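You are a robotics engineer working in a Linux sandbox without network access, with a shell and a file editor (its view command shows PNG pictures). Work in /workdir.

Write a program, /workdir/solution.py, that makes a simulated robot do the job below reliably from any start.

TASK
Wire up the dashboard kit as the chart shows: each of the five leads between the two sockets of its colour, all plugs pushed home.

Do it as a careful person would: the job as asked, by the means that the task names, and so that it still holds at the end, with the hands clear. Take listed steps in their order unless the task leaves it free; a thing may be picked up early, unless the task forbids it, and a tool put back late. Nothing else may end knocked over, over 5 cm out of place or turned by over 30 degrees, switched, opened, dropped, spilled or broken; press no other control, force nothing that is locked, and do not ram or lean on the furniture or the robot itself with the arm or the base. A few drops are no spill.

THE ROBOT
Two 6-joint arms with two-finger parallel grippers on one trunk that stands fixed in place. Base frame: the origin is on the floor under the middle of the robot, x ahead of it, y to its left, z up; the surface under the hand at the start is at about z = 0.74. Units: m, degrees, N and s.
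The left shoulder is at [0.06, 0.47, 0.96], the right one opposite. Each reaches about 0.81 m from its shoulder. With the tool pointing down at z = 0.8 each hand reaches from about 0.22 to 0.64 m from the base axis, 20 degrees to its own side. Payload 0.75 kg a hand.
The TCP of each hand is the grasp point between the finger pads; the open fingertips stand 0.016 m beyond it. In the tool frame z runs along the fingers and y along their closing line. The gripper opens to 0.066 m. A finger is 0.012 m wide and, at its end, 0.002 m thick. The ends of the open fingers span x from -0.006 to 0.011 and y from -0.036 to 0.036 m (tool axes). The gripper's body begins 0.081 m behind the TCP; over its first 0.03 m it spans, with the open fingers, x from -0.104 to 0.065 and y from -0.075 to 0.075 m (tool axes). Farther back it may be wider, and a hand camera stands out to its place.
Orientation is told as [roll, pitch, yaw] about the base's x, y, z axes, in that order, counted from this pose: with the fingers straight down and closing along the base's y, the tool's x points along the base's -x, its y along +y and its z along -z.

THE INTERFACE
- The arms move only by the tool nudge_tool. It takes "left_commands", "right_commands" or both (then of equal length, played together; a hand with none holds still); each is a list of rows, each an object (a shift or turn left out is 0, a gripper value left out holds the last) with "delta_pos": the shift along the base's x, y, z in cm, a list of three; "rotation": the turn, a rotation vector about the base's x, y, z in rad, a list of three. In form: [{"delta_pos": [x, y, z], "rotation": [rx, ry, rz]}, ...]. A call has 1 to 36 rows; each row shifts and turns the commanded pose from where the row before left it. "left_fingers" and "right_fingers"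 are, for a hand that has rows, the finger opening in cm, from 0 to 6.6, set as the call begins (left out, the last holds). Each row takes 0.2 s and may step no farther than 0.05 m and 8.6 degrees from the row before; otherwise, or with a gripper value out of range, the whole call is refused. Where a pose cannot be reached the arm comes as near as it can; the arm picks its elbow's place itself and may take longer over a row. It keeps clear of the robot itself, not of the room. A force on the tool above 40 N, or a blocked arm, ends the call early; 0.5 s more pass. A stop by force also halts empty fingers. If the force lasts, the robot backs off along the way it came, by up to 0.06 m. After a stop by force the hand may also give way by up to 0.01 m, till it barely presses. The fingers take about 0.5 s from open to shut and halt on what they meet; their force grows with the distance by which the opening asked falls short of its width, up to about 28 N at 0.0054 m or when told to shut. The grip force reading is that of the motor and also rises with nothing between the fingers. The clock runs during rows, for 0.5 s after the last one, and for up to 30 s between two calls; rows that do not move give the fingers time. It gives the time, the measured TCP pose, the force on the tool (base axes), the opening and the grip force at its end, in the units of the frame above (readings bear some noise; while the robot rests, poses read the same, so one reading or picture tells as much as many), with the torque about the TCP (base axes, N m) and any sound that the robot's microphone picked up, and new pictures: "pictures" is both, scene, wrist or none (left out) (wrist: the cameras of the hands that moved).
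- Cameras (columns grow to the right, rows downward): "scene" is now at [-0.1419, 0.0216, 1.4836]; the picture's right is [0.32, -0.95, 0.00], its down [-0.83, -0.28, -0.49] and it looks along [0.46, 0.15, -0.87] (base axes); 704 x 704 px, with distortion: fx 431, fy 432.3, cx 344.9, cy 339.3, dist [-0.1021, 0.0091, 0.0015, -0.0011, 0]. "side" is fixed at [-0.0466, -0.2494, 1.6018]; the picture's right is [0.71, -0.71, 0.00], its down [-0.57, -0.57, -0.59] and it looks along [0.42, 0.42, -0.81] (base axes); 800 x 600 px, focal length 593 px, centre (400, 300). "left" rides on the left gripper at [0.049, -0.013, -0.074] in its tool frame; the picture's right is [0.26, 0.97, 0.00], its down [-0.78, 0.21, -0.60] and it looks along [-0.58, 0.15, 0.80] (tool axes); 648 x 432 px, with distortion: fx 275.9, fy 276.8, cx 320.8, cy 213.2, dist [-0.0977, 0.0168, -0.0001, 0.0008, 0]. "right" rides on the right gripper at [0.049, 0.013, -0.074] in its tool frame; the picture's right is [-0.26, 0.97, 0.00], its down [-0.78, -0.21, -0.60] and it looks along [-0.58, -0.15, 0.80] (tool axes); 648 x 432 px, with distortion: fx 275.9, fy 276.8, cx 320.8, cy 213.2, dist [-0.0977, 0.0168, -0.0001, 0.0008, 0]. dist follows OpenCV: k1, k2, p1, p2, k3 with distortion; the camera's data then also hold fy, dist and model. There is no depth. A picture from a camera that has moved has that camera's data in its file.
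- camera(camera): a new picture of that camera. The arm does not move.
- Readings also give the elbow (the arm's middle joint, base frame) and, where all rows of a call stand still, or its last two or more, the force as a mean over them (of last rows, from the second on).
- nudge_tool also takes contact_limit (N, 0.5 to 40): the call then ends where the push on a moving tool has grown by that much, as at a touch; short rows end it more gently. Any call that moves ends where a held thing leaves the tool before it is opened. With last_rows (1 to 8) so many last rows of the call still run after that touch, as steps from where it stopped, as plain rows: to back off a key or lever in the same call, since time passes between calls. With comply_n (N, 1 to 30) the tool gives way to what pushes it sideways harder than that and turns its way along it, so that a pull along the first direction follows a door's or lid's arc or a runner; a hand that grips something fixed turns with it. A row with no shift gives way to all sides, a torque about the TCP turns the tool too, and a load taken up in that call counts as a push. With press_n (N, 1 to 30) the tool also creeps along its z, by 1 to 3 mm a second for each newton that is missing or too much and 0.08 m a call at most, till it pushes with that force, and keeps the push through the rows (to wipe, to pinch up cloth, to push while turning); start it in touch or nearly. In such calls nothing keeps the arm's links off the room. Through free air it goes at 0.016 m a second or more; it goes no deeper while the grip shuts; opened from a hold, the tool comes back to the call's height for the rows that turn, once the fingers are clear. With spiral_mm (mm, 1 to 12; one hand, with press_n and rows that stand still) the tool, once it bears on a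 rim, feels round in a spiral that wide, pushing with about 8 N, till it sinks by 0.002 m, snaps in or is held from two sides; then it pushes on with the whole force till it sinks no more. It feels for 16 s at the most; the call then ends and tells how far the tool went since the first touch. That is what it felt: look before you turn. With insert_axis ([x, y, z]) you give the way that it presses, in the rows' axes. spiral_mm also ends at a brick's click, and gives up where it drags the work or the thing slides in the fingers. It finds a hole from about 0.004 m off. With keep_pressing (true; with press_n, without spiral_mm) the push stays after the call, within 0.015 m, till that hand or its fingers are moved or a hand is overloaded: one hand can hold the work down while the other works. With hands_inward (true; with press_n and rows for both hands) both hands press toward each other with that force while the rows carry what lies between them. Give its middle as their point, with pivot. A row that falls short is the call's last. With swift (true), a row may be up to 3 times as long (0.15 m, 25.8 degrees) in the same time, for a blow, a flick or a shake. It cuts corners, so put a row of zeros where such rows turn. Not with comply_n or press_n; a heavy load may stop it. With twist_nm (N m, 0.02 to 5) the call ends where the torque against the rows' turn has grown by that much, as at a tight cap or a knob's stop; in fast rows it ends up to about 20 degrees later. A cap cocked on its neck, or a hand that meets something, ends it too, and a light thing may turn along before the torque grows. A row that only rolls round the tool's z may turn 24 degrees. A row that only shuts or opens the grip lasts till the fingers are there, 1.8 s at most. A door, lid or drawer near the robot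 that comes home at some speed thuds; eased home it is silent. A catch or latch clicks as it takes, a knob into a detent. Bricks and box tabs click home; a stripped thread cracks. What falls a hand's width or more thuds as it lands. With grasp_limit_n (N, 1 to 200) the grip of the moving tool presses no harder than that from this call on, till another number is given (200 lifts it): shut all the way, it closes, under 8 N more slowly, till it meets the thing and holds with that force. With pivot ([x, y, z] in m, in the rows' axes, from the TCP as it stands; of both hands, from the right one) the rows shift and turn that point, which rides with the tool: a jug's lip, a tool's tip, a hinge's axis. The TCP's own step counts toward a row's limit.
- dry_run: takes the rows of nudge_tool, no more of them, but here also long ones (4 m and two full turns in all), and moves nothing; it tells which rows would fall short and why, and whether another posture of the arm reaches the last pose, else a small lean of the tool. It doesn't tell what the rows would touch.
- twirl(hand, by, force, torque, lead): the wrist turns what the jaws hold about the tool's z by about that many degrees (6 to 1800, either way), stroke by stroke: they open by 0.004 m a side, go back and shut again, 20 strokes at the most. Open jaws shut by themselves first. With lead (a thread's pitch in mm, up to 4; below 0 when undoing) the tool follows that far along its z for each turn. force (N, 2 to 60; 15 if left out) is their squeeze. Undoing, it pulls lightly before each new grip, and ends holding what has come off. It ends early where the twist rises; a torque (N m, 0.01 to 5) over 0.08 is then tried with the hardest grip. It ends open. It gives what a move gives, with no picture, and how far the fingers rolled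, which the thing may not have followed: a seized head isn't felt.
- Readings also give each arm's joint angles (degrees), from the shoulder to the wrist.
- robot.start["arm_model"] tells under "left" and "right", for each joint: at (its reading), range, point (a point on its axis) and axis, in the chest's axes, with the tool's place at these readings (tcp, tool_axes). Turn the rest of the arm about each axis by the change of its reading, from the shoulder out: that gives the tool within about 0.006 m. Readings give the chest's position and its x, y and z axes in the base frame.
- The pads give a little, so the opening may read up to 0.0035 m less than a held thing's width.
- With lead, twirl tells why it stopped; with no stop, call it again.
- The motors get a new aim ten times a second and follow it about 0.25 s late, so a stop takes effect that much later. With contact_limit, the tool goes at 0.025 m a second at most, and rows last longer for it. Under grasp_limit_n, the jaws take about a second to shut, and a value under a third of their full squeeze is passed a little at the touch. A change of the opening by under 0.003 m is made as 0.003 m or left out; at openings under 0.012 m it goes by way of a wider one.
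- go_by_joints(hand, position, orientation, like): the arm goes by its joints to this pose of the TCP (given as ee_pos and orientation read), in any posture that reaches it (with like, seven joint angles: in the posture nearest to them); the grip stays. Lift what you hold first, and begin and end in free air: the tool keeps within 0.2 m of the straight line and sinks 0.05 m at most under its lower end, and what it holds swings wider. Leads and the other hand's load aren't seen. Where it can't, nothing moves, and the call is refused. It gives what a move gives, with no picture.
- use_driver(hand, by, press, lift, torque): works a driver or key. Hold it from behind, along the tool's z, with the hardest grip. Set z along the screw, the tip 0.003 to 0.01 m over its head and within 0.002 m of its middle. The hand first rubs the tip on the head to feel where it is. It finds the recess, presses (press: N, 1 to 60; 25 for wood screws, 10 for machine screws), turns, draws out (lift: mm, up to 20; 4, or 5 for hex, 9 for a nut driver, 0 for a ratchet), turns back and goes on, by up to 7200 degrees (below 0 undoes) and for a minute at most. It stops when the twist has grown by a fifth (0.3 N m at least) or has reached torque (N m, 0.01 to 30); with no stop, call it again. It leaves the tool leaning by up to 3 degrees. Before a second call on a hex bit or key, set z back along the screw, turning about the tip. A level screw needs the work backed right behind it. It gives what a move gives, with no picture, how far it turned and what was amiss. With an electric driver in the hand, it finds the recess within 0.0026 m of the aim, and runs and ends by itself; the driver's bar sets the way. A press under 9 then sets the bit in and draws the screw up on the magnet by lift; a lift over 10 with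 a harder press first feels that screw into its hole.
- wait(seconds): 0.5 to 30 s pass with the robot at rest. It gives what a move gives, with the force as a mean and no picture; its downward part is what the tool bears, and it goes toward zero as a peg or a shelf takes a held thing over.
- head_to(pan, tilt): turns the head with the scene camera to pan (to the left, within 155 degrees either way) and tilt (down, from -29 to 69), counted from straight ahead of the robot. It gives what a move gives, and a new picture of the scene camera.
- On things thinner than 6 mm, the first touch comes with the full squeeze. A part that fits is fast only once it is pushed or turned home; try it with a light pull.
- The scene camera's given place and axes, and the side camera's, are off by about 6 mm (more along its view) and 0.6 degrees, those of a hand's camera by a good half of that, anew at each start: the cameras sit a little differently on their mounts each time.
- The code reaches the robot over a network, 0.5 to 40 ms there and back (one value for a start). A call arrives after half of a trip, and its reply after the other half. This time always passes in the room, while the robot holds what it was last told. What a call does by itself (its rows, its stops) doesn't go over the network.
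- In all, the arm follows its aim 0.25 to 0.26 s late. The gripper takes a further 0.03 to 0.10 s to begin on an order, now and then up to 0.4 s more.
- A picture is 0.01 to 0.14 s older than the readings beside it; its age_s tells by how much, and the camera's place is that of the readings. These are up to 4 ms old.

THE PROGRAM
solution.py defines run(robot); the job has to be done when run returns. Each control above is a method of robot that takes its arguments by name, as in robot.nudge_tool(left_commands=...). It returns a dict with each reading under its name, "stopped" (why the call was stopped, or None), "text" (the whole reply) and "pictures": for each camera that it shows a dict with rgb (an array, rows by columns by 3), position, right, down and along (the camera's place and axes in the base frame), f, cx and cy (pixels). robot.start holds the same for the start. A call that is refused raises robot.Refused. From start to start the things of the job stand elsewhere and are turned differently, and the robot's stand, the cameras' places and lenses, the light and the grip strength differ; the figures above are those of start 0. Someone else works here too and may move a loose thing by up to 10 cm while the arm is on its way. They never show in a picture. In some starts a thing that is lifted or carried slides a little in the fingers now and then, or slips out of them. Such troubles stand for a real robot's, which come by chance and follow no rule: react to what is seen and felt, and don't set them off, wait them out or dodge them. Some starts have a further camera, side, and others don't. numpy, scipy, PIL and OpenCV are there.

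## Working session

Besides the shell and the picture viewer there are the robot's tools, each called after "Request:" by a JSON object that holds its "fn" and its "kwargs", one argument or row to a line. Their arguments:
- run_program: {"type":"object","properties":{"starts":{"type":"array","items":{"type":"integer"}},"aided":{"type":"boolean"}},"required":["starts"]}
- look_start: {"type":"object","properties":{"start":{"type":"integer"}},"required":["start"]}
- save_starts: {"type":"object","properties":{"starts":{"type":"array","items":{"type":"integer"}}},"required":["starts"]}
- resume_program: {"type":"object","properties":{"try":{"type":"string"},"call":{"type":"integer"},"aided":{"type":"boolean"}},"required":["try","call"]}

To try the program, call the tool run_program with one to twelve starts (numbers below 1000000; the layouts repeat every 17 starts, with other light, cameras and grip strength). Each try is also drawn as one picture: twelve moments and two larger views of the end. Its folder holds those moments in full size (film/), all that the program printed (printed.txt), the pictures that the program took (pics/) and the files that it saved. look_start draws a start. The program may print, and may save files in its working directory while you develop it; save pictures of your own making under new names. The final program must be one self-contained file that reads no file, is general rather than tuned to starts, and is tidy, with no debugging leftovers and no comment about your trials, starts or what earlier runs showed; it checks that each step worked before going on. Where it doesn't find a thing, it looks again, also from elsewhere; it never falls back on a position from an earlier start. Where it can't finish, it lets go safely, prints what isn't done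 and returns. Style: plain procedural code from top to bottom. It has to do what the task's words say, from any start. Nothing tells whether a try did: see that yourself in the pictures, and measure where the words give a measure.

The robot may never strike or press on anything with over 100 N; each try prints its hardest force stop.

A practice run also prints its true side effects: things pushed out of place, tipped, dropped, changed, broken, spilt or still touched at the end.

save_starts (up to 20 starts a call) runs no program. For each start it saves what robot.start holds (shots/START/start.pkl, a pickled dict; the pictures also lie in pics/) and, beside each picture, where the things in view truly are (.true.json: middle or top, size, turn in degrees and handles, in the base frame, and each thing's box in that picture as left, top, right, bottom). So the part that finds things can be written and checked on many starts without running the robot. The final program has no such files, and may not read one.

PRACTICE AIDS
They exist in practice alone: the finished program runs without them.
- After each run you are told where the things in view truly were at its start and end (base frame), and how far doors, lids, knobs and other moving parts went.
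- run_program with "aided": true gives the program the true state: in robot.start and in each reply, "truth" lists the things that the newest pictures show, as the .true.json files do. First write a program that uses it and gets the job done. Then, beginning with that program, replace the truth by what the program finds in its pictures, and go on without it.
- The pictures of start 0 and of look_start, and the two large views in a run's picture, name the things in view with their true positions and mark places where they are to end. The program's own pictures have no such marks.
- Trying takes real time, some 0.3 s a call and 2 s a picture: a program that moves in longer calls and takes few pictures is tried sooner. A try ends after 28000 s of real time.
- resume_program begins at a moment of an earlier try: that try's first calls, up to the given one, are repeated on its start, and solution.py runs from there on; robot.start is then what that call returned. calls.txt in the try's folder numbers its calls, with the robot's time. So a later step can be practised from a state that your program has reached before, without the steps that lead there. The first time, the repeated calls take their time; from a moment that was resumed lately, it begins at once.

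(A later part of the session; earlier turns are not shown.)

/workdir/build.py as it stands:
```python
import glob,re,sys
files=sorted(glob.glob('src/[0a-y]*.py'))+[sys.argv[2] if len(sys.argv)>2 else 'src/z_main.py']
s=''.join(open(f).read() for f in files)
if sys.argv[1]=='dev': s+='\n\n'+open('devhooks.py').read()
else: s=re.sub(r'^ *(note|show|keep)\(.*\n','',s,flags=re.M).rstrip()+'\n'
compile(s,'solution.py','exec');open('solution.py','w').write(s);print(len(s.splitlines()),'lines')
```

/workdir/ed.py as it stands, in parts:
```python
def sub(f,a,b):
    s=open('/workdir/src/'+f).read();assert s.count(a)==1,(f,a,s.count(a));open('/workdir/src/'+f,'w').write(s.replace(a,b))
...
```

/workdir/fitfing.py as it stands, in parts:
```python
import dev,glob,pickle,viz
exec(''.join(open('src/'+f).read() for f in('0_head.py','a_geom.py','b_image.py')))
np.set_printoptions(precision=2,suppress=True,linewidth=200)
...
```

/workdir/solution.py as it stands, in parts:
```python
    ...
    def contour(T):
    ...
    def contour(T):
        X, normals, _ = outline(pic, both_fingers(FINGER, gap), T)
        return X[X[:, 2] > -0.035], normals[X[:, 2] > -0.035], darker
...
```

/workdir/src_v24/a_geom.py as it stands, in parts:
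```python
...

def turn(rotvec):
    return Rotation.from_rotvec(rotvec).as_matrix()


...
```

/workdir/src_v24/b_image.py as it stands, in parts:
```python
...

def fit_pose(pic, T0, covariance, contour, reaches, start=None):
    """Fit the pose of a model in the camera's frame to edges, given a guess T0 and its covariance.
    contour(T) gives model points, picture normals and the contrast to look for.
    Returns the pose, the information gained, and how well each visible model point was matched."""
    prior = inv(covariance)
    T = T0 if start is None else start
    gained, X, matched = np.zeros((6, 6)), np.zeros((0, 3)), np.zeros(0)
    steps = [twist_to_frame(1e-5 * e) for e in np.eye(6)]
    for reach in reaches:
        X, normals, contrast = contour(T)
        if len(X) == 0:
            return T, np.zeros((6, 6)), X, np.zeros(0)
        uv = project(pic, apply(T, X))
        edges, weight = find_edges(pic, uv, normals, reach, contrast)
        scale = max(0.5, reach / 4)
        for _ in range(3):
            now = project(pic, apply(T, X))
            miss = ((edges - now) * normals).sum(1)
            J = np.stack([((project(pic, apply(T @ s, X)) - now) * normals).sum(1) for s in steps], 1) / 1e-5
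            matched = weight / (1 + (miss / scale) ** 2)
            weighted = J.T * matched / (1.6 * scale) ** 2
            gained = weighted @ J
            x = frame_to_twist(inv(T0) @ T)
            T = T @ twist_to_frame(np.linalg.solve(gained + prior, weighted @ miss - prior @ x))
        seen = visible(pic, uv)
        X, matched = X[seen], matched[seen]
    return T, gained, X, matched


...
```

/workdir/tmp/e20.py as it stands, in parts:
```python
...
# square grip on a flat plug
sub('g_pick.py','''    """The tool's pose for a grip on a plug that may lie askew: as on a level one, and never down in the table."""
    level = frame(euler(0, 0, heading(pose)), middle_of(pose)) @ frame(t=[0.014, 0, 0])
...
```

View /workdir/tmp/k.png

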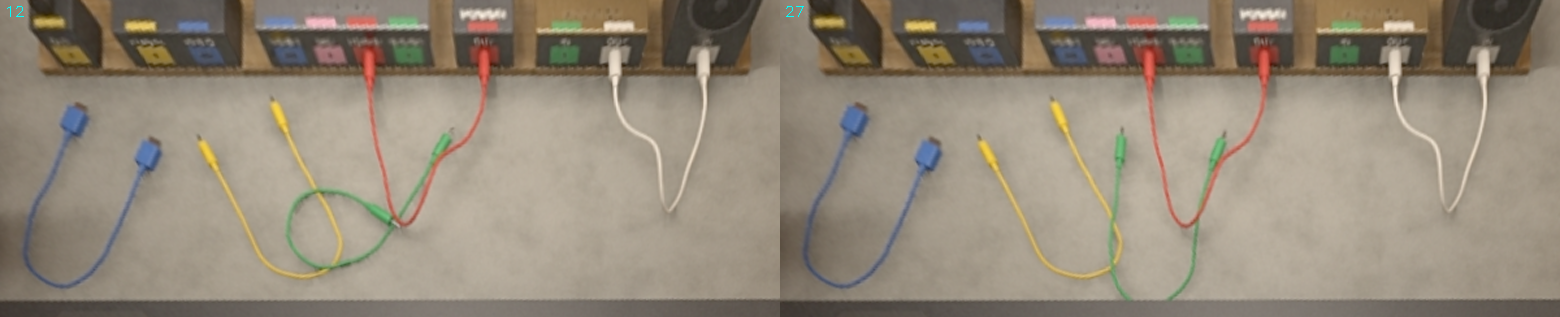

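```bash
cd /workdir && python build.py final && awk 'length>120{print FNR": "$0}' solution.py; grep -nE "note\(|show\(|keep\(|open\(|_S\b|D6|truth|pickle|import " solution.py; grep -n "#" solution.py; python - <<'E'
import ast,re,builtins
s=open('/workdir/solution.py').read();t=ast.parse(s)
names=[n.name for n in t.body if isinstance(n,ast.FunctionDef)]+[x.id for n in t.body if isinstance(n,ast.Assign) for tg in n.targets for x in ast.walk(tg) if isinstance(x,ast.Name)]
print('unused top',[n for n in names if len(re.findall(r'\b'+n+r'\b',s))<2], 'dups',[n for n in set(names) if names.count(n)>1])
defined=set(names)|{'cv2','np','inv','norm','Rotation'}|set(dir(builtins))
for f in t.body:
    if isinstance(f,ast.FunctionDef):
        st={x.id for x in ast.walk(f) if isinstance(x,ast.Name) and isinstance(x.ctx,ast.Store)}|{x.arg for x in ast.walk(f) if isinstance(x,ast.arg)}|{x.name for x in ast.walk(f) if isinstance(x,(ast.FunctionDef,ast.ExceptHandler)) and x is not f}
        ld={x.id for x in ast.walk(f) if isinstance(x,ast.Name) and isinstance(x.ctx,ast.Load)}
        if ld-st-defined: print('undefined',f.name,ld-st-defined)
        if st-ld-{'_'}: print('unused',f.name,st-ld-{'_'})
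        if st&set(names): print('shadows',f.name,st&set(names))
E
sed -n '/- picking a plug/,/- choosing what/p' solution.py
```

```text
1422 lines
7:import cv2
8:import numpy as np
9:from numpy.linalg import inv, norm
10:from scipy.spatial.transform import Rotation
16:# ---------------------------------------------------------------- geometry
73:# ---------------------------------------------------------------- pictures
210:# ---------------------------------------------------------------- shapes of the kit, the plugs and the fingers
211:# The kit's frame lies on the table under the computer's red socket: x into the sockets, y to the left, z up.
333:# ---------------------------------------------------------------- where an arm really is
449:# ---------------------------------------------------------------- finding the kit and the plugs
555:# ---------------------------------------------------------------- moving the arms
675:# ---------------------------------------------------------------- picking a plug up and putting it down
859:# ---------------------------------------------------------------- plugging in
1010:# ---------------------------------------------------------------- choosing what to do next
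1203:# ---------------------------------------------------------------- the job
unused top [] dups []
shadows turn {'rotvec'}
shadows fit_pose {'reaches'}
unused park {None}
# ---------------------------------------------------------------- picking a plug up and putting it down

CARRY_HEIGHT = 0.072
CORD_LENGTH = 0.38
HANG_REACH = 0.615
BOOT = -0.0355
TURNED_ROUND = frame(euler(0, 0, 180), [-0.028, 0, 0])


def about_middle(degrees, millimetres):
    """Covariance of a plug's pose from standard deviations about the middle of its body."""
    move = adjoint(frame(t=[-0.014, 0, 0]))
    return move @ spread(degrees, millimetres) @ move.T


def middle_of(pose):
    return apply(pose, [-0.014, 0, 0])


def apart(A, B):
    """How far the middles of two plugs are from each other."""
    return norm(middle_of(A) - middle_of(B))


def grip_pose(colour, tilt, place=0.0):
    """The tool's pose in a plug's frame: fingertips at the table, at least as far back as place,
    and far enough back to clear the device even if the cord's weight tips the plug a little."""
    t = np.radians(tilt)
    ahead = 0.005 * np.cos(t) + 0.041 * np.clip(np.tan(np.radians(26) - t), 0, 0.3)
    x = min(-0.014 + 0.006 * np.tan(t), -ahead - 0.005, place)
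    tip = [x, 0, 0.005 * abs(np.sin(t)) - PLUGS[colour]["radius"] + 0.0005]
    return frame(euler(0, -tilt, 0) @ TOOL_DOWN, tip) @ frame(t=-PAD)


def tool_at(colour, pose, grip):
    """The tool's pose for a grip on a plug that may lie askew: as on a level one, but square to the sides of
    a flat one, and never down in the table."""
    roll = np.degrees(np.arcsin(pose[2, 1])) * PLUGS[colour]["flat"]
    level = frame(euler(roll, 0, heading(pose)), middle_of(pose)) @ frame(t=[0.014, 0, 0])
    level[2, 3] = max(PLUGS[colour]["radius"], level[2, 3] - 0.0015)
    tool = level @ grip
    lowest = apply(tool, np.concatenate(both_fingers(FINGER, PLUGS[colour]["width"] + 0.003)))[:, 2].min()
    return shifted(tool, z=max(0, -lowest - 0.0005))


def see_on_table(arm, pic, colour, guess, covariance):
    """A lying plug's pose in the kit's frame from a hand's picture, its covariance, and the share of it found."""
    T, fitted, match = fit_plug(without_fingers(arm, pic), colour, pic["kit"] @ guess, covariance)
    return (inv(pic["kit"]) @ T, fitted, match) if match > 0.3 else (guess, covariance, match)


def see_held(arm, pic, covariance):
    """Refit the pose of the held plug in the tool's frame. Tells whether it was found."""
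    held = arm["held"]
    near_finger = both_fingers(FINGER, arm["gap"])[int(inv(arm["mount"])[1, 3] < 0)]
    T, fitted, match = fit_plug(hide(pic, [near_finger], arm["mount"]), held["colour"],
                                arm["mount"] @ held["pose"], covariance)
    if match > 0.3:
        held.update(pose=inv(arm["mount"]) @ T, covariance=fitted)
    return match > 0.3


def still_held(arm):
    return arm["held"]["gaps"][0] < arm["gap"] < arm["held"]["gaps"][1]


def close_on(robot, arm, colour, pose, neatly):
    """Shut the fingers on the plug at this pose. Tells whether it is held; neatly: by its body, and alone."""
    set_fingers(robot, arm, 0)
    in_tool, width = inv(true_pose(arm)) @ pose, PLUGS[colour]["width"]
    side, along = np.array([0, np.sign(in_tool[1, 1]), 0]), in_tool[:3, 0] * [1, 0, 1] / norm(in_tool[[0, 2], 0])
    arm["held"] = dict(colour=colour, pose=frame(np.c_[along, side, np.cross(along, side)], in_tool[:3, 3] * [1, 0, 1]),
                       covariance=about_middle([1, 2, 1], [1.5, 0.5, 1]),
                       gaps=(width - 0.003, width + 0.0005) if neatly else (0.002, width + 0.006))
    return still_held(arm)


def travel(robot, arm, goal, fingers=None):
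    """Rise, cross the table and come down to a pose in the kit's frame. Tells whether it ran to the end."""
    here = true_pose(arm)
    height = max(goal[2, 3], CARRY_HEIGHT)
    way = [shifted(goal, z=height - goal[2, 3]), goal] if goal[2, 3] < height else [goal]
    if here[2, 3] < height - 0.01:
        way.insert(0, shifted(here, z=height - here[2, 3]))
    return go(robot, arm, way, 0.02 if arm["held"] else 0.025, fingers)


def pick(robot, arm, plug, grip, neatly):
    """Take a plug with this grip. Tells whether it is held. One that the hand's camera cannot make out is only
    felt for if the head has seen it at the same place again, and if it need not be taken neatly."""
    colour, pose = plug["colour"], plug["pose"]
    if not travel(robot, arm, shifted(pose @ grip, z=0.055), PLUGS[colour]["width"] + 0.009):
        return False
    pic, doubt = look(robot, arm), about_middle([1 + 4 * PLUGS[colour]["flat"], 6, 8], [6, 6, 2.5])
    other_way = see_on_table(arm, pic, colour, pose @ TURNED_ROUND, doubt)[2]
    pose, doubt, match = see_on_table(arm, pic, colour, pose, doubt)
    plug["reversed"] = other_way > max(match + 0.15, 0.4)
    unseen = match <= 0.3 and (neatly or not plug["failures"])
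    if plug["reversed"] or unseen or not is_clear(tool_at(colour, pose, grip), -0.005):
        return False
    if run_up(robot, arm, shifted(tool_at(colour, pose, grip), z=0.016), DOWN):
        pose, _, _ = see_on_table(arm, look(robot, arm), colour, pose, doubt + about_middle(0.7, 1.2))
        tool = tool_at(colour, pose, grip)
        if run_up(robot, arm, shifted(tool, z=0.016), DOWN, 0.0015) and push(robot, arm, tool, step=0.006):
            if close_on(robot, arm, colour, pose, neatly):
                return True
    let_go(robot, arm)
    return False


def let_go(robot, arm):
    """Open the fingers if they are shut, and lift the hand."""
    if arm["held"]:
        set_fingers(robot, arm, max(arm["gap"], PLUGS[arm["held"]["colour"]]["width"]) + 0.01)
        arm["held"] = None
    go(robot, arm, [shifted(true_pose(arm), x=-0.005, z=0.05)], 0.015)


def give_up(robot, arm):
    """Let go of a plug where it is; one that is high up over the table is lowered first."""
    here = true_pose(arm)
    if still_held(arm) and here[2, 3] > 0.06:
        go(robot, arm, [shifted(here, x=min(0, -0.07 - here[0, 3]), z=0.05 - here[2, 3])], 0.015)
    let_go(robot, arm)


def put_down(robot, arm, pose):
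    """Lay the held plug on the table at this pose, and let go. Tells whether it got there.
    A hand that is held up on the way goes back the way it came, which frees it of a cord it has caught."""
    start, tool = true_pose(arm), tool_at(arm["held"]["colour"], pose, inv(arm["held"]["pose"]))
    arrived = still_held(arm) and travel(robot, arm, shifted(tool, z=0.02))
    if still_held(arm) and not arrived:
        travel(robot, arm, shifted(start, z=0.005))
    if not (arrived and still_held(arm)):
        give_up(robot, arm)
        return False
    go(robot, arm, [shifted(tool, z=0.002)], 0.01)
    let_go(robot, arm)
    return True


def shoulder_to(arm, point):
    """The level way from the arm's shoulder to a point in the kit's frame."""
    return point[:2] - apply(arm["base"], arm["points"][0])[:2]


def hanging(arm, point, height, share=1.0, level=TOOL_DOWN):
    """The tool's pose from which the held lead hangs over this point: the hand points away from its shoulder
    and a little down. With a share below 1 it is turned back towards the orientation level."""
    way = shoulder_to(arm, point)
    raised = euler(0, -60, np.degrees(np.arctan2(way[1], way[0]))) @ TOOL_DOWN
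    beyond = share * min(0.03, HANG_REACH - norm(way)) * way / norm(way)
    return frame(turn(share * rotvec(raised @ level.T)) @ level, [*(point[:2] + beyond), height])


def bow_between(A, B):
    """Points along a cord that lies in a plain bow between two plugs, seen from above."""
    t = np.linspace(0, 1, 14)[:, None]
    weights = np.hstack([(1 - t) ** 3, 3 * t * (1 - t) ** 2, 3 * t ** 2 * (1 - t), t ** 3])
    for depth in np.arange(0.06, 0.3, 0.02):
        cord = weights @ np.r_[apply(A, [[-0.038, 0, 0], [-depth, 0, 0]]), apply(B, [[-depth, 0, 0], [-0.038, 0, 0]])]
        if norm(np.diff(cord[:, :2], axis=0), axis=1).sum() > CORD_LENGTH:
            break
    return cord[:, :2]


def draw_out(robot, arm, landing, goal):
    """Lift the held plug till its lead hangs free of all others, and lay the lead down again on top of them:
    the other plug at the pose landing, the cord in a bow towards the held plug's goal. Tells whether that went well."""
    here, pin = true_pose(arm), PLUGS[arm["held"]["colour"]]["pin"]
    tip, length = apply(landing, [pin, 0, 0]), CORD_LENGTH + 0.062 + pin
    start, top = here[:2, 3], np.array([-0.18, here[1, 3]])
    lift = [shifted(here, z=0.08)]
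    lift += [hanging(arm, start + share * (top - start), 0.08 + share * (length - 0.03), share, here[:3, :3])
             for share in (0.35, 0.7, 1)]
    if not go(robot, arm, lift, 0.015) or not go(robot, arm, [hanging(arm, tip, length + 0.05)], 0.012):
        return False
    send(robot, arm, [], rest=8)
    bow, level = bow_between(landing, goal), (goal @ inv(arm["held"]["pose"]))[:3, :3]
    ahead = np.cumsum(norm(np.diff(bow, axis=0), axis=1)[::-1])[::-1] + 0.024
    lay = [hanging(arm, point, max(rest, CARRY_HEIGHT), rest / length, level) for point, rest in zip(bow, ahead)]
    return go(robot, arm, [hanging(arm, tip, length)] + lay, 0.012) and still_held(arm)


# ---------------------------------------------------------------- plugging in

DEVICES = [[[0, -460, 0], [150, 400, 69]], [[0, -442, 0], [80, -352, 144]], [[60, 150, 0], [100, 295, 180]]]
WALL = [[-600, 494, -100], [600, 900, 900]]
OBSTACLES = MM * np.array(DEVICES + [WALL])
HAND = MM * np.array(
    [[x, y, z] for x in (-30, 30) for y in np.linspace(-75, 75, 7) for z in (-81, -110)] +
    [[x, y, z] for x, z in ((-107, -118), (-98, -95), (-80, -103), (-60, -112)) for y in (-22, 0, 22)] +
    [[x, y, z] for x, z in ((70, -70), (70, -110), (40, -220), (-40, -220)) for y in (-35, 35)])
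HARDEST_PUSH = 36
FIRM_PUSH = 24


def is_clear(tool, gap=0.002):
    X = apply(tool, np.concatenate([HAND] + both_fingers(FINGER, 0.025)))[:, None]
    return not ((X > OBSTACLES[:, 0] - gap) & (X < OBSTACLES[:, 1] + gap)).all(-1).any()


def reaches(arm, tool, margin=1.0):
    """Whether the hand can take this pose in the kit's frame, in an easy posture and clear of the obstacles."""
    if not is_clear(tool, 0.002 * max(margin, 1)):
        return False
    x, y = shoulder_to(arm, tool[:3, 3])
    swing, yaw = np.arctan2(y, x), np.arctan2(-tool[0, 1], tool[1, 1])
    upright = arm["axes"][0, 2]
    q, left = joints_for(arm, tool, np.array([upright * swing, 0.5, 1.65, 0, 0.8, upright * (swing - yaw)]))
    q, ease = np.degrees(q), 2 * (1 - margin)
    return (left < 1e-3 and abs(yaw) < 2.6 and q[1] < 64 + ease and 45 - ease < q[2] < 143 and abs(q[3]) < 75 + ease
            and q[4] > 11 - ease and abs(q[5]) < 165)


def seat_of(socket, roll=0.0):
    """The pose of a plug that is home in this socket."""
    return frame(euler(roll, 0, 0), [0, socket["y"], SOCKET_HEIGHT])


def pin_tip(arm, seat):
    """Where the tip of the held plug's pin is, counted from the socket's mouth."""
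    held = arm["held"]
    return apply(true_pose(arm) @ held["pose"], [PLUGS[held["colour"]]["pin"], 0, 0]) - seat[:3, 3]


def tool_for(arm, seat, tip):
    """The tool's pose that puts the pin's tip at this place, counted from the socket's mouth."""
    held = arm["held"]
    return shifted(seat, tip[0] - PLUGS[held["colour"]]["pin"], tip[1], tip[2]) @ inv(held["pose"])


def watch(robot, arm, slip):
    """Look at the kit and at the held plug, which may have slipped by so much, or else by a good deal more.
    Tells whether both were found."""
    pic, doubt = look(robot, arm), arm["held"]["covariance"] + slip
    found = see_held(arm, pic, doubt) or see_held(arm, pic, doubt + about_middle([1, 12, 1], [5, 0.5, 3]))
    return found and pic["kit_match"] > 0.25 and still_held(arm)


def line_up(robot, arm, seat, aside):
    """Bring the pin's tip just before the socket, off its middle by aside. Tells whether it got there."""
    pin = PLUGS[arm["held"]["colour"]]["pin"]
    for _ in range(5):
        if not still_held(arm) or not reaches(arm, tool_for(arm, seat, [0.65 * pin, 0, 0]), -0.5):
            return False
        if not run_up(robot, arm, tool_for(arm, seat, [-0.004, *aside]), AHEAD):
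            return False
        seen = watch(robot, arm, about_middle([0.1, 0.7, 0.2], [0.4, 0.1, 0.2]))
        miss = norm(pin_tip(arm, seat)[1:] - aside)
        if seen and miss < 0.0008:
            break
    return seen and miss < 0.002


def press_in(robot, arm, seat, aside, limit=HARDEST_PUSH):
    """Push the pin on, harder where it sticks and with no load sideways. Tells whether it snapped home."""
    pin, depth = PLUGS[arm["held"]["colour"]]["pin"], pin_tip(arm, seat)[0]
    force, free, snaps = np.zeros(3), arm["force"], arm["heard"].count("snap")
    for _ in range(40):
        before = depth
        finished = push(robot, arm, tool_for(arm, seat, [depth + (0.002 if force[0] else 0.003), *aside]), force)
        depth, snapped = pin_tip(arm, seat)[0], arm["heard"].count("snap") > snaps
        if not finished or snapped or depth > pin + 0.003 or not is_clear(true_pose(arm), 0.001):
            break
        if depth < 0:
            free = (free + arm["force"]) / 2
        elif depth > 0.002:
            force[1:] = np.clip(force + 0.6 * (arm["force"] - free), -10, 10)[1:]
        if depth - before < 0.001:
            force[0] += 4
            if force[0] > (limit if depth > min(0.003, 0.2 * pin) else 9):
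                break
    force *= FIRM_PUSH / max(force[0], FIRM_PUSH)
    for _ in range(3 if snapped else 0):
        if not finished or depth > pin + 0.0015:
            break
        before = depth
        finished = push(robot, arm, tool_for(arm, seat, [min(depth + 0.003, max(depth, pin) + 0.001), *aside]), force)
        depth = pin_tip(arm, seat)[0]
        if depth - before < 0.0005:
            break
    relax(robot, arm, 2.0)
    watch(robot, arm, about_middle([0.1, 2, 0.3], [1 + max(0, depth - pin) / MM, 0.2, 0.7]))
    return arm["heard"].count("snap") > snaps


def plug_in(robot, arm, socket, roll):
    """Put the held plug into this socket. Tells whether it went in, and whether it snapped home.
    It is let go of if it went in, else drawn back."""
    seat = seat_of(socket, roll)
    for height in (0.003, 0.012):
        if not travel(robot, arm, tool_for(arm, seat, [-0.025, 0, height])) or not still_held(arm):
            return False, False
        if watch(robot, arm, about_middle([0.1, 6, 0.3], [2, 0.1, 1])):
            break
    else:
        return False, False
    for aside in MM * np.array([[0, 0.5], [0, 1.5], [0, -0.7], [1.2, 0.5], [-1.2, 0.5], [0, 2.7], [0, -1.9]]):
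        if not line_up(robot, arm, seat, aside):
            break
        snapped = press_in(robot, arm, seat, aside)
        if snapped or pin_tip(arm, seat)[0] > 0.004:
            let_go(robot, arm)
            return True, snapped
    go(robot, arm, [shifted(true_pose(arm), x=-0.02)], 0.01)
    return False, False


def stand_out(robot, arm, socket, tool):
    """How far the plug in this socket stands out from home, or None if none is seen there.
    tool is a pose of the hand that would grip it."""
    colour, seat = socket["colour"], seat_of(socket)
    for back, height in ((0.005, 0.04), (0.025, 0.05), (-0.005, 0.06)):
        travel(robot, arm, shifted(tool, x=-back, z=height), PLUGS[colour]["width"] + 0.02)
        pic = without_fingers(arm, look(robot, arm))
        doubt = spread([0.1, 1, 1], [0.4 * PLUGS[colour]["pin"] / MM, 0.3, 0.15])
        T, _, match = fit_plug(pic, colour, pic["kit"] @ shifted(seat, x=-0.002), doubt)
        if match > 0.3 and pic["kit_match"] > 0.25:
            return -(inv(pic["kit"]) @ T)[0, 3]
    return None


def push_home(robot, arm, socket, tilt, roll, short, limit):
    """Take a plug that stands out of its socket by its boot, where it cannot slip, and push it home.
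    Tells whether it snapped."""
    colour, seat, snapped = socket["colour"], seat_of(socket, roll), False
    tool = shifted(seat @ grip_pose(colour, tilt, BOOT), x=-short - 0.002)
    if travel(robot, arm, tool, PLUGS[colour]["width"] + 0.009) and run_up(robot, arm, tool, AHEAD, 0.001):
        if close_on(robot, arm, colour, shifted(seat, x=-short), False):
            snapped = press_in(robot, arm, seat, pin_tip(arm, seat)[1:], limit)
    let_go(robot, arm)
    return snapped


# ---------------------------------------------------------------- choosing what to do next
```

```bash
cd /workdir && PYTHONPATH=. python - <<'E'
from ed import *
sub('g_pick.py','goes back the way it came, which frees it of a cord it has caught.','goes back the way it came, in case it has caught a cord.')
sub('a_geom.py','''def turn(rotvec):
    return Rotation.from_rotvec(rotvec).as_matrix()''','''def turn(vector):
    return Rotation.from_rotvec(vector).as_matrix()''')
sub('b_image.py','contour, reaches, start=None','contour, rounds, start=None')
sub('b_image.py','for reach in reaches:','for reach in rounds:')
sub('b_image.py','''    contour(T) gives model points, picture normals and the contrast to look for.
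''','''    contour(T) gives model points, picture normals and the contrast to look for; rounds, how many pixels to search.
''')
E
python build.py final; awk 'length>120' solution.py; python - <<'E'
import glob,re
n=0;odd=[];shorts=[]
for f in sorted(glob.glob('/workdir/runs/019*/out.txt')+glob.glob('/workdir/runs/02[1-4]*/out.txt')):
    cur=None
    for l in open(f):
        w=l.split()
        if len(w)<2: continue
        if w[1]=='PLUG': cur=dict(snap=False,l=l[:40],s=None)
        elif cur and w[1] in('snapped','push_home') and w[2]=='True': cur['snap']=True
        elif cur and w[1]=='in': cur['s']=float(re.findall(r'-?\d+\.\d*',l.split('[')[1])[3])
        elif cur and w[1]=='RESULT':
            if w[2]=='True':
                n+=1;shorts.append(cur['s'])
                if not cur['snap']: odd.append((f[14:26],cur))
            cur=None
import numpy as np
print(n,odd,np.percentile(shorts,[0,1,50,99,100]))
E
```

```text
1422 lines
452 [] [-1.1 -0.7 -0.1  0.5  0.6]
```

```bash
cd /workdir && cp -r src src_v27 && cp solution.py tmp/final_v27.py && md5sum solution.py
```

```text
25fd392f6d1df93ace88c2a780b55cf9  solution.py
```

Request:
{"fn": "run_program", "kwargs": {
  "starts": [500,501,502,503,504,505,506,507,508,509,510,511]
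}}

```text
start 500: the program ran to its end; ended at 777 s after 509 calls; force stops 0; side effects: none; picture: runs/027_start500/film.png
truly, at the start (base frame, m): yellow patch lead middle [0.325, 0.358, 0.743]; yellow lead plug middle [0.451, 0.388, 0.746], turned -99.0 degrees; yellow lead plug middle [0.434, 0.289, 0.746], turned -99.0 degrees; blue patch lead middle [0.26, 0.511, 0.743]; blue lead plug middle [0.38, 0.55, 0.746], turned -95.0 degrees; blue lead plug middle [0.371, 0.45, 0.746], turned -95.0 degrees; green patch lead middle [0.273, 0.197, 0.743]; green lead plug middle [0.399, 0.226, 0.746], turned -100.0 degrees; green lead plug middle [0.382, 0.128, 0.746], turned -100.0 degrees; red patch lead middle [0.305, -0.223, 0.743]; red lead plug middle [0.383, -0.124, 0.746], turned -62.0 degrees; red lead plug middle [0.431, -0.212, 0.746], turned -62.0 degrees; white patch lead middle [0.296, -0.06, 0.743]; white lead plug middle [0.387, 0.028, 0.747], turned -69.0 degrees; white lead plug middle [0.423, -0.065, 0.747], turned -69.0 degrees
truly, at the end (base frame, m): yellow patch lead middle [0.373, 0.5, 0.772]; yellow lead plug middle [0.486, 0.453, 0.772], turned 90.0 degrees; yellow lead plug middle [0.486, 0.553, 0.772], turned -90.0 degrees; blue patch lead middle [0.369, 0.342, 0.756]; blue lead plug middle [0.483, 0.393, 0.772], turned -90.0 degrees; blue lead plug middle [0.483, 0.293, 0.772], turned -90.0 degrees; green patch lead middle [0.377, 0.052, 0.763]; green lead plug middle [0.486, -0.032, 0.772], turned 90.0 degrees; green lead plug middle [0.486, 0.153, 0.772], turned -90.0 degrees; red patch lead middle [0.37, 0.131, 0.755]; red lead plug middle [0.484, 0.2, 0.772], turned -90.0 degrees; red lead plug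 middle [0.484, 0.063, 0.772], turned -90.0 degrees; white patch lead middle [0.384, -0.151, 0.772]; white lead plug middle [0.494, -0.197, 0.772], turned 91.0 degrees; white lead plug middle [0.494, -0.092, 0.772], turned -90.0 degrees
All five leads are plugged in.

start 501: the program ran to its end; ended at 806 s after 540 calls; force stops 0; side effects: none; picture: runs/027_start501/film.png
truly, at the start (base frame, m): yellow patch lead middle [0.288, 0.364, 0.744]; yellow lead plug middle [0.411, 0.396, 0.746], turned -98.0 degrees; yellow lead plug middle [0.399, 0.297, 0.746], turned -99.0 degrees; blue patch lead middle [0.298, 0.582, 0.743]; blue lead plug middle [0.424, 0.572, 0.746], turned -118.0 degrees; blue lead plug middle [0.377, 0.483, 0.746], turned -118.0 degrees; green patch lead middle [0.324, 0.319, 0.743]; green lead plug middle [0.451, 0.344, 0.746], turned -101.0 degrees; green lead plug middle [0.43, 0.246, 0.746], turned -102.0 degrees; red patch lead middle [0.334, -0.117, 0.743]; red lead plug middle [0.455, -0.08, 0.746], turned -96.0 degrees; red lead plug middle [0.444, -0.179, 0.746], turned -96.0 degrees; white patch lead middle [0.295, 0.032, 0.743]; white lead plug middle [0.415, 0.071, 0.747], turned -95.0 degrees; white lead plug middle [0.406, -0.029, 0.747], turned -95.0 degrees
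truly, at the end (base frame, m): yellow patch lead middle [0.372, 0.5, 0.772]; yellow lead plug middle [0.486, 0.453, 0.772], turned 91.0 degrees; yellow lead plug middle [0.485, 0.553, 0.772], turned -90.0 degrees; blue patch lead middle [0.369, 0.345, 0.755]; blue lead plug middle [0.483, 0.393, 0.772], turned -90.0 degrees; blue lead plug middle [0.483, 0.293, 0.772], turned -90.0 degrees; green patch lead middle [0.377, 0.053, 0.767]; green lead plug middle [0.486, -0.032, 0.772], turned 90.0 degrees; green lead plug middle [0.486, 0.153, 0.772], turned -90.0 degrees; red patch lead middle [0.371, 0.136, 0.766]; red lead plug middle [0.483, 0.063, 0.772], turned -91.0 degrees; red lead plug middle [0.484, 0.2, 0.772], turned 91.0 degrees; white patch lead middle [0.384, -0.151, 0.771]; white lead plug middle [0.494, -0.197, 0.772], turned 91.0 degrees; white lead plug middle [0.494, -0.092, 0.772], turned -90.0 degrees
All five leads are plugged in.

start 502: the program ran to its end; ended at 795 s after 523 calls; force stops 0; side effects: none; picture: runs/027_start502/film.png
truly, at the start (base frame, m): yellow patch lead middle [0.265, 0.335, 0.743]; yellow lead plug middle [0.387, 0.377, 0.746], turned -94.0 degrees; yellow lead plug middle [0.38, 0.277, 0.746], turned -94.0 degrees; blue patch lead middle [0.29, 0.485, 0.743]; blue lead plug middle [0.377, 0.577, 0.746], turned -67.0 degrees; blue lead plug middle [0.417, 0.485, 0.746], turned -67.0 degrees; green patch lead middle [0.29, 0.156, 0.743]; green lead plug middle [0.396, 0.238, 0.746], turned -70.0 degrees; green lead plug middle [0.411, 0.147, 0.746], turned -69.0 degrees; red patch lead middle [0.326, -0.175, 0.743]; red lead plug middle [0.409, -0.08, 0.746], turned -65.0 degrees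; red lead plug middle [0.452, -0.171, 0.746], turned -65.0 degrees; white patch lead middle [0.309, 0.031, 0.743]; white lead plug middle [0.416, 0.089, 0.747], turned -82.0 degrees; white lead plug middle [0.434, 0.003, 0.747], turned -86.0 degrees
truly, at the end (base frame, m): yellow patch lead middle [0.371, 0.501, 0.771]; yellow lead plug middle [0.486, 0.453, 0.772], turned 90.0 degrees; yellow lead plug middle [0.486, 0.553, 0.772], turned -90.0 degrees; blue patch lead middle [0.368, 0.343, 0.756]; blue lead plug middle [0.483, 0.393, 0.773], turned -90.0 degrees; blue lead plug middle [0.483, 0.293, 0.772], turned -90.0 degrees; green patch lead middle [0.375, 0.07, 0.756]; green lead plug middle [0.486, 0.153, 0.772], turned -90.0 degrees; green lead plug middle [0.486, -0.032, 0.772], turned -90.0 degrees; red patch lead middle [0.378, 0.123, 0.772]; red lead plug middle [0.484, 0.064, 0.772], turned -91.0 degrees; red lead plug middle [0.484, 0.2, 0.772], turned 90.0 degrees; white patch lead middle [0.383, -0.151, 0.771]; white lead plug middle [0.494, -0.197, 0.772], turned 90.0 degrees; white lead plug middle [0.494, -0.092, 0.772], turned -90.0 degrees
All five leads are plugged in.

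start 503: the program ran to its end; ended at 739 s after 484 calls; force stops 0; side effects: none; picture: runs/027_start503/film.png
truly, at the start (base frame, m): yellow patch lead middle [0.32, 0.281, 0.743]; yellow lead plug middle [0.418, 0.359, 0.746], turned -72.0 degrees; yellow lead plug middle [0.45, 0.264, 0.746], turned -80.0 degrees; blue patch lead middle [0.311, 0.587, 0.743]; blue lead plug middle [0.437, 0.592, 0.746], turned -111.0 degrees; blue lead plug middle [0.401, 0.499, 0.746], turned -111.0 degrees; green patch lead middle [0.305, 0.159, 0.743]; green lead plug middle [0.428, 0.205, 0.746], turned -87.0 degrees; green lead plug middle [0.419, 0.105, 0.746], turned -93.0 degrees; red patch lead middle [0.287, -0.094, 0.744]; red lead plug middle [0.409, -0.113, 0.746], turned -122.0 degrees; red lead plug middle [0.364, -0.194, 0.746], turned -121.0 degrees; white patch lead middle [0.299, -0.022, 0.744]; white lead plug middle [0.41, 0.042, 0.747], turned -82.0 degrees; white lead plug middle [0.417, -0.047, 0.747], turned -77.0 degrees
truly, at the end (base frame, m): yellow patch lead middle [0.369, 0.507, 0.755]; yellow lead plug middle [0.486, 0.553, 0.772], turned -90.0 degrees; yellow lead plug middle [0.486, 0.453, 0.772], turned -90.0 degrees; blue patch lead middle [0.368, 0.344, 0.756]; blue lead plug middle [0.483, 0.393, 0.772], turned -90.0 degrees; blue lead plug middle [0.483, 0.293, 0.772], turned -90.0 degrees; green patch lead middle [0.377, 0.053, 0.767]; green lead plug middle [0.486, -0.032, 0.772], turned 90.0 degrees; green lead plug middle [0.486, 0.153, 0.772], turned -90.0 degrees; red patch lead middle [0.372, 0.138, 0.767]; red lead plug middle [0.484, 0.063, 0.772], turned -91.0 degrees; red lead plug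 middle [0.484, 0.2, 0.772], turned 90.0 degrees; white patch lead middle [0.38, -0.144, 0.759]; white lead plug middle [0.494, -0.197, 0.772], turned 90.0 degrees; white lead plug middle [0.494, -0.092, 0.772], turned 90.0 degrees
All five leads are plugged in.

start 504: the program ran to its end; ended at 785 s after 517 calls; force stops 0; side effects: none; picture: runs/027_start504/film.png
truly, at the start (base frame, m): yellow patch lead middle [0.312, 0.334, 0.743]; yellow lead plug middle [0.416, 0.41, 0.746], turned -77.0 degrees; yellow lead plug middle [0.439, 0.312, 0.746], turned -77.0 degrees; blue patch lead middle [0.327, 0.595, 0.743]; blue lead plug middle [0.453, 0.61, 0.746], turned -106.0 degrees; blue lead plug middle [0.425, 0.514, 0.746], turned -106.0 degrees; green patch lead middle [0.323, 0.146, 0.743]; green lead plug middle [0.439, 0.202, 0.746], turned -87.0 degrees; green lead plug middle [0.444, 0.102, 0.746], turned -87.0 degrees; red patch lead middle [0.287, -0.114, 0.743]; red lead plug middle [0.414, -0.114, 0.746], turned -113.0 degrees; red lead plug middle [0.374, -0.206, 0.746], turned -113.0 degrees; white patch lead middle [0.278, 0.028, 0.743]; white lead plug middle [0.404, 0.034, 0.747], turned -110.0 degrees; white lead plug middle [0.369, -0.06, 0.747], turned -110.0 degrees
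truly, at the end (base frame, m): yellow patch lead middle [0.373, 0.5, 0.773]; yellow lead plug middle [0.486, 0.453, 0.771], turned 92.0 degrees; yellow lead plug middle [0.486, 0.553, 0.772], turned -90.0 degrees; blue patch lead middle [0.369, 0.344, 0.755]; blue lead plug middle [0.483, 0.393, 0.772], turned -90.0 degrees; blue lead plug middle [0.483, 0.293, 0.772], turned -90.0 degrees; green patch lead middle [0.375, 0.064, 0.762]; green lead plug middle [0.486, -0.032, 0.772], turned 89.0 degrees; green lead plug middle [0.486, 0.153, 0.772], turned -90.0 degrees; red patch lead middle [0.377, 0.119, 0.771]; red lead plug middle [0.484, 0.063, 0.772], turned -90.0 degrees; red lead plug middle [0.484, 0.2, 0.772], turned 92.0 degrees; white patch lead middle [0.394, -0.146, 0.756]; white lead plug middle [0.494, -0.197, 0.772], turned -90.0 degrees; white lead plug middle [0.494, -0.092, 0.772], turned -90.0 degrees
All five leads are plugged in.

start 505: the program ran to its end; ended at 764 s after 492 calls; force stops 0; side effects: none; picture: runs/027_start505/film.png
truly, at the start (base frame, m): yellow patch lead middle [0.309, 0.416, 0.743]; yellow lead plug middle [0.437, 0.43, 0.746], turned -107.0 degrees; yellow lead plug middle [0.409, 0.334, 0.746], turned -107.0 degrees; blue patch lead middle [0.29, 0.594, 0.743]; blue lead plug middle [0.415, 0.579, 0.746], turned -120.0 degrees; blue lead plug middle [0.365, 0.492, 0.746], turned -120.0 degrees; green patch lead middle [0.299, 0.144, 0.743]; green lead plug middle [0.414, 0.202, 0.746], turned -86.0 degrees; green lead plug middle [0.421, 0.103, 0.746], turned -86.0 degrees; red patch lead middle [0.285, -0.168, 0.743]; red lead plug middle [0.409, -0.141, 0.746], turned -101.0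 degrees; red lead plug middle [0.39, -0.239, 0.746], turned -101.0 degrees; white patch lead middle [0.327, 0.016, 0.743]; white lead plug middle [0.441, 0.071, 0.747], turned -88.0 degrees; white lead plug middle [0.445, -0.029, 0.747], turned -88.0 degrees
truly, at the end (base frame, m): yellow patch lead middle [0.373, 0.5, 0.773]; yellow lead plug middle [0.486, 0.453, 0.772], turned 89.0 degrees; yellow lead plug middle [0.486, 0.553, 0.772], turned -90.0 degrees; blue patch lead middle [0.368, 0.344, 0.756]; blue lead plug middle [0.483, 0.393, 0.772], turned -90.0 degrees; blue lead plug middle [0.483, 0.293, 0.772], turned -90.0 degrees; green patch lead middle [0.377, 0.052, 0.765]; green lead plug middle [0.486, -0.032, 0.772], turned 90.0 degrees; green lead plug middle [0.486, 0.153, 0.772], turned -90.0 degrees; red patch lead middle [0.387, 0.122, 0.761]; red lead plug middle [0.484, 0.063, 0.772], turned -89.0 degrees; red lead plug middle [0.483, 0.2, 0.772], turned -89.0 degrees; white patch lead middle [0.383, -0.151, 0.771]; white lead plug middle [0.494, -0.197, 0.772], turned 91.0 degrees; white lead plug middle [0.494, -0.092, 0.772], turned -90.0 degrees
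All five leads are plugged in.

start 506: the program ran to its end; ended at 762 s after 499 calls; force stops 0; side effects: none; picture: runs/027_start506/film.png
truly, at the start (base frame, m): yellow patch lead middle [0.318, 0.307, 0.743]; yellow lead plug middle [0.4, 0.405, 0.746], turned -62.0 degrees; yellow lead plug middle [0.446, 0.317, 0.746], turned -68.0 degrees; blue patch lead middle [0.312, 0.573, 0.743]; blue lead plug middle [0.438, 0.568, 0.746], turned -115.0 degrees; blue lead plug middle [0.396, 0.478, 0.746], turned -115.0 degrees; green patch lead middle [0.309, 0.192, 0.744]; green lead plug middle [0.438, 0.21, 0.746], turned -103.0 degrees; green lead plug middle [0.411, 0.114, 0.746], turned -107.0 degrees; red patch lead middle [0.3, -0.124, 0.743]; red lead plug middle [0.424, -0.098, 0.746], turned -101.0 degrees; red lead plug middle [0.405, -0.196, 0.746], turned -101.0 degrees; white patch lead middle [0.282, 0.027, 0.743]; white lead plug middle [0.4, 0.072, 0.747], turned -93.0 degrees; white lead plug middle [0.396, -0.028, 0.747], turned -93.0 degrees
truly, at the end (base frame, m): yellow patch lead middle [0.372, 0.501, 0.772]; yellow lead plug middle [0.486, 0.453, 0.771], turned 92.0 degrees; yellow lead plug middle [0.486, 0.553, 0.772], turned -90.0 degrees; blue patch lead middle [0.369, 0.344, 0.756]; blue lead plug middle [0.483, 0.393, 0.772], turned -90.0 degrees; blue lead plug middle [0.483, 0.293, 0.772], turned -90.0 degrees; green patch lead middle [0.376, 0.052, 0.763]; green lead plug middle [0.486, -0.032, 0.772], turned 91.0 degrees; green lead plug middle [0.486, 0.153, 0.772], turned -90.0 degrees; red patch lead middle [0.37, 0.131, 0.756]; red lead plug middle [0.484, 0.2, 0.772], turned -90.0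 degrees; red lead plug middle [0.484, 0.063, 0.772], turned -90.0 degrees; white patch lead middle [0.383, -0.151, 0.771]; white lead plug middle [0.494, -0.197, 0.772], turned 91.0 degrees; white lead plug middle [0.494, -0.092, 0.772], turned -90.0 degrees
All five leads are plugged in.

start 507: the program ran to its end; ended at 788 s after 522 calls; force stops 0; side effects: none; picture: runs/027_start507/film.png
truly, at the start (base frame, m): yellow patch lead middle [0.291, 0.32, 0.743]; yellow lead plug middle [0.404, 0.382, 0.746], turned -84.0 degrees; yellow lead plug middle [0.414, 0.283, 0.746], turned -84.0 degrees; blue patch lead middle [0.285, 0.548, 0.743]; blue lead plug middle [0.411, 0.565, 0.746], turned -105.0 degrees; blue lead plug middle [0.384, 0.468, 0.746], turned -105.0 degrees; green patch lead middle [0.294, 0.163, 0.743]; green lead plug middle [0.4, 0.235, 0.746], turned -79.0 degrees; green lead plug middle [0.42, 0.137, 0.746], turned -79.0 degrees; red patch lead middle [0.281, -0.171, 0.743]; red lead plug middle [0.372, -0.082, 0.746], turned -69.0 degrees; red lead plug middle [0.408, -0.176, 0.746], turned -69.0 degrees; white patch lead middle [0.293, 0.002, 0.743]; white lead plug middle [0.395, 0.077, 0.747], turned -77.0 degrees; white lead plug middle [0.418, -0.02, 0.747], turned -77.0 degrees
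truly, at the end (base frame, m): yellow patch lead middle [0.383, 0.503, 0.756]; yellow lead plug middle [0.486, 0.453, 0.772], turned -90.0 degrees; yellow lead plug middle [0.486, 0.553, 0.772], turned -90.0 degrees; blue patch lead middle [0.369, 0.343, 0.756]; blue lead plug middle [0.483, 0.393, 0.772], turned -90.0 degrees; blue lead plug middle [0.483, 0.293, 0.772], turned -90.0 degrees; green patch lead middle [0.375, 0.07, 0.755]; green lead plug middle [0.486, 0.153, 0.772], turned -90.0 degrees; green lead plug middle [0.486, -0.032, 0.772], turned -89.0 degrees; red patch lead middle [0.378, 0.124, 0.773]; red lead plug middle [0.483, 0.063, 0.772], turned -90.0 degrees; red lead plug middle [0.484, 0.2, 0.772], turned 90.0 degrees; white patch lead middle [0.383, -0.151, 0.771]; white lead plug middle [0.494, -0.197, 0.772], turned 91.0 degrees; white lead plug middle [0.494, -0.092, 0.772], turned -90.0 degrees
All five leads are plugged in.

start 508: the program ran to its end; ended at 796 s after 522 calls; force stops 0; side effects: none; picture: runs/027_start508/film.png
truly, at the start (base frame, m): yellow patch lead middle [0.292, 0.362, 0.743]; yellow lead plug middle [0.416, 0.395, 0.746], turned -96.0 degrees; yellow lead plug middle [0.403, 0.296, 0.746], turned -105.0 degrees; blue patch lead middle [0.277, 0.483, 0.743]; blue lead plug middle [0.377, 0.561, 0.746], turned -75.0 degrees; blue lead plug middle [0.403, 0.464, 0.746], turned -75.0 degrees; green patch lead middle [0.309, 0.329, 0.744]; green lead plug middle [0.433, 0.355, 0.746], turned -98.0 degrees; green lead plug middle [0.418, 0.256, 0.746], turned -103.0 degrees; red patch lead middle [0.322, -0.177, 0.743]; red lead plug middle [0.443, -0.139, 0.746], turned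 -96.0 degrees; red lead plug middle [0.433, -0.239, 0.746], turned -96.0 degrees; white patch lead middle [0.325, 0.007, 0.743]; white lead plug middle [0.446, 0.044, 0.747], turned -96.0 degrees; white lead plug middle [0.435, -0.056, 0.747], turned -96.0 degrees
truly, at the end (base frame, m): yellow patch lead middle [0.372, 0.5, 0.772]; yellow lead plug middle [0.486, 0.453, 0.772], turned 91.0 degrees; yellow lead plug middle [0.486, 0.553, 0.772], turned -90.0 degrees; blue patch lead middle [0.369, 0.344, 0.755]; blue lead plug middle [0.483, 0.393, 0.772], turned -90.0 degrees; blue lead plug middle [0.483, 0.293, 0.772], turned -90.0 degrees; green patch lead middle [0.377, 0.053, 0.767]; green lead plug middle [0.486, -0.032, 0.772], turned 91.0 degrees; green lead plug middle [0.486, 0.153, 0.772], turned -90.0 degrees; red patch lead middle [0.371, 0.137, 0.766]; red lead plug middle [0.483, 0.064, 0.771], turned -92.0 degrees; red lead plug middle [0.484, 0.2, 0.772], turned 91.0 degrees; white patch lead middle [0.383, -0.151, 0.771]; white lead plug middle [0.494, -0.197, 0.772], turned 91.0 degrees; white lead plug middle [0.494, -0.092, 0.772], turned -90.0 degrees
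All five leads are plugged in.

start 509: the program ran to its end; ended at 788 s after 496 calls; force stops 0; side effects: none; picture: runs/027_start509/film.png
truly, at the start (base frame, m): yellow patch lead middle [0.322, 0.302, 0.744]; yellow lead plug middle [0.413, 0.394, 0.746], turned -67.0 degrees; yellow lead plug middle [0.45, 0.303, 0.746], turned -69.0 degrees; blue patch lead middle [0.281, 0.528, 0.743]; blue lead plug middle [0.402, 0.562, 0.746], turned -97.0 degrees; blue lead plug middle [0.389, 0.463, 0.746], turned -97.0 degrees; green patch lead middle [0.318, 0.214, 0.743]; green lead plug middle [0.438, 0.241, 0.746], turned -101.0 degrees; green lead plug middle [0.433, 0.149, 0.746], turned -99.0 degrees; red patch lead middle [0.312, -0.217, 0.743]; red lead plug middle [0.417, -0.145, 0.746], turned -79.0 degrees; red lead plug middle [0.436, -0.243, 0.746], turned -79.0 degrees; white patch lead middle [0.281, -0.017, 0.743]; white lead plug middle [0.38, 0.061, 0.747], turned -75.0 degrees; white lead plug middle [0.406, -0.036, 0.747], turned -75.0 degrees
truly, at the end (base frame, m): yellow patch lead middle [0.372, 0.502, 0.772]; yellow lead plug middle [0.486, 0.453, 0.772], turned 90.0 degrees; yellow lead plug middle [0.486, 0.553, 0.772], turned -90.0 degrees; blue patch lead middle [0.369, 0.341, 0.756]; blue lead plug middle [0.483, 0.393, 0.772], turned -90.0 degrees; blue lead plug middle [0.483, 0.293, 0.772], turned -90.0 degrees; green patch lead middle [0.377, 0.053, 0.766]; green lead plug middle [0.486, -0.032, 0.772], turned 90.0 degrees; green lead plug middle [0.486, 0.153, 0.772], turned -90.0 degrees; red patch lead middle [0.372, 0.142, 0.767]; red lead plug middle [0.484, 0.063, 0.772], turned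 -90.0 degrees; red lead plug middle [0.484, 0.2, 0.772], turned 90.0 degrees; white patch lead middle [0.383, -0.151, 0.771]; white lead plug middle [0.494, -0.197, 0.772], turned 91.0 degrees; white lead plug middle [0.494, -0.092, 0.772], turned -90.0 degrees
All five leads are plugged in.

start 510: the program ran to its end; ended at 791 s after 521 calls; force stops 0; side effects: none; picture: runs/027_start510/film.png
truly, at the start (base frame, m): yellow patch lead middle [0.32, 0.296, 0.743]; yellow lead plug middle [0.411, 0.387, 0.746], turned -68.0 degrees; yellow lead plug middle [0.448, 0.294, 0.746], turned -68.0 degrees; blue patch lead middle [0.265, 0.455, 0.743]; blue lead plug middle [0.355, 0.543, 0.746], turned -69.0 degrees; blue lead plug middle [0.391, 0.45, 0.746], turned -69.0 degrees; green patch lead middle [0.283, 0.139, 0.743]; green lead plug middle [0.391, 0.206, 0.746], turned -83.0 degrees; green lead plug middle [0.409, 0.107, 0.746], turned -81.0 degrees; red patch lead middle [0.3, -0.089, 0.743]; red lead plug middle [0.426, -0.074, 0.746], turned -106.0 degrees; red lead plug middle [0.397, -0.17, 0.746], turned -106.0 degrees; white patch lead middle [0.245, 0.129, 0.744]; white lead plug middle [0.366, 0.154, 0.747], turned -100.0 degrees; white lead plug middle [0.351, 0.054, 0.747], turned -106.0 degrees
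truly, at the end (base frame, m): yellow patch lead middle [0.371, 0.501, 0.771]; yellow lead plug middle [0.486, 0.453, 0.772], turned 89.0 degrees; yellow lead plug middle [0.486, 0.553, 0.772], turned -90.0 degrees; blue patch lead middle [0.369, 0.345, 0.756]; blue lead plug middle [0.483, 0.393, 0.772], turned -90.0 degrees; blue lead plug middle [0.483, 0.293, 0.772], turned -90.0 degrees; green patch lead middle [0.376, 0.052, 0.764]; green lead plug middle [0.486, -0.032, 0.772], turned 89.0 degrees; green lead plug middle [0.486, 0.153, 0.772], turned -90.0 degrees; red patch lead middle [0.37, 0.13, 0.755]; red lead plug middle [0.484, 0.2, 0.772], turned -90.0 degrees; red lead plug middle [0.484, 0.063, 0.771], turned -91.0 degrees; white patch lead middle [0.394, -0.146, 0.756]; white lead plug middle [0.494, -0.197, 0.772], turned -90.0 degrees; white lead plug middle [0.494, -0.092, 0.772], turned -90.0 degrees
All five leads are plugged in.

start 511: the program ran to its end; ended at 726 s after 481 calls; force stops 0; side effects: none; picture: runs/027_start511/film.png
truly, at the start (base frame, m): yellow patch lead middle [0.252, 0.218, 0.743]; yellow lead plug middle [0.359, 0.288, 0.746], turned -78.0 degrees; yellow lead plug middle [0.378, 0.19, 0.746], turned -79.0 degrees; blue patch lead middle [0.287, 0.446, 0.743]; blue lead plug middle [0.369, 0.543, 0.746], turned -64.0 degrees; blue lead plug middle [0.414, 0.453, 0.746], turned -64.0 degrees; green patch lead middle [0.333, 0.269, 0.744]; green lead plug middle [0.449, 0.325, 0.746], turned -88.0 degrees; green lead plug middle [0.453, 0.224, 0.746], turned -87.0 degrees; red patch lead middle [0.322, -0.044, 0.744]; red lead plug middle [0.426, 0.027, 0.746], turned -79.0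 degrees; red lead plug middle [0.447, -0.072, 0.746], turned -76.0 degrees; white patch lead middle [0.296, 0.013, 0.743]; white lead plug middle [0.401, 0.08, 0.747], turned -81.0 degrees; white lead plug middle [0.422, -0.018, 0.747], turned -83.0 degrees
truly, at the end (base frame, m): yellow patch lead middle [0.382, 0.504, 0.757]; yellow lead plug middle [0.486, 0.453, 0.772], turned -90.0 degrees; yellow lead plug middle [0.486, 0.553, 0.772], turned -90.0 degrees; blue patch lead middle [0.369, 0.343, 0.756]; blue lead plug middle [0.483, 0.393, 0.772], turned -90.0 degrees; blue lead plug middle [0.483, 0.293, 0.772], turned -90.0 degrees; green patch lead middle [0.374, 0.062, 0.756]; green lead plug middle [0.486, 0.153, 0.772], turned -90.0 degrees; green lead plug middle [0.486, -0.032, 0.772], turned -90.0 degrees; red patch lead middle [0.37, 0.135, 0.754]; red lead plug middle [0.484, 0.2, 0.772], turned -90.0 degrees; red lead plug middle [0.484, 0.063, 0.772], turned -91.0 degrees; white patch lead middle [0.383, -0.151, 0.771]; white lead plug middle [0.494, -0.197, 0.772], turned 90.0 degrees; white lead plug middle [0.494, -0.092, 0.772], turned -90.0 degrees
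All five leads are plugged in.
```

```bash
cd /workdir && md5sum solution.py && ls runs/027_start500 runs/027_start500/film && head -5 runs/027_start500/calls.txt
```

```text
25fd392f6d1df93ace88c2a780b55cf9  solution.py
runs/027_start500:
calls.txt
film
film.png
pics
printed.txt
solution.py

runs/027_start500/film:
00_0s.png
01_41s.png
02_78s.png
03_121s.png
04_168s.png
05_233s.png
06_280s.png
07_385s.png
08_504s.png
09_605s.png
10_682s.png
11_777s.png
1 4.4 s nudge_tool
2 6.1 s nudge_tool
3 7.2 s head_to
4 10.4 s nudge_tool
5 10.4 s camera
```

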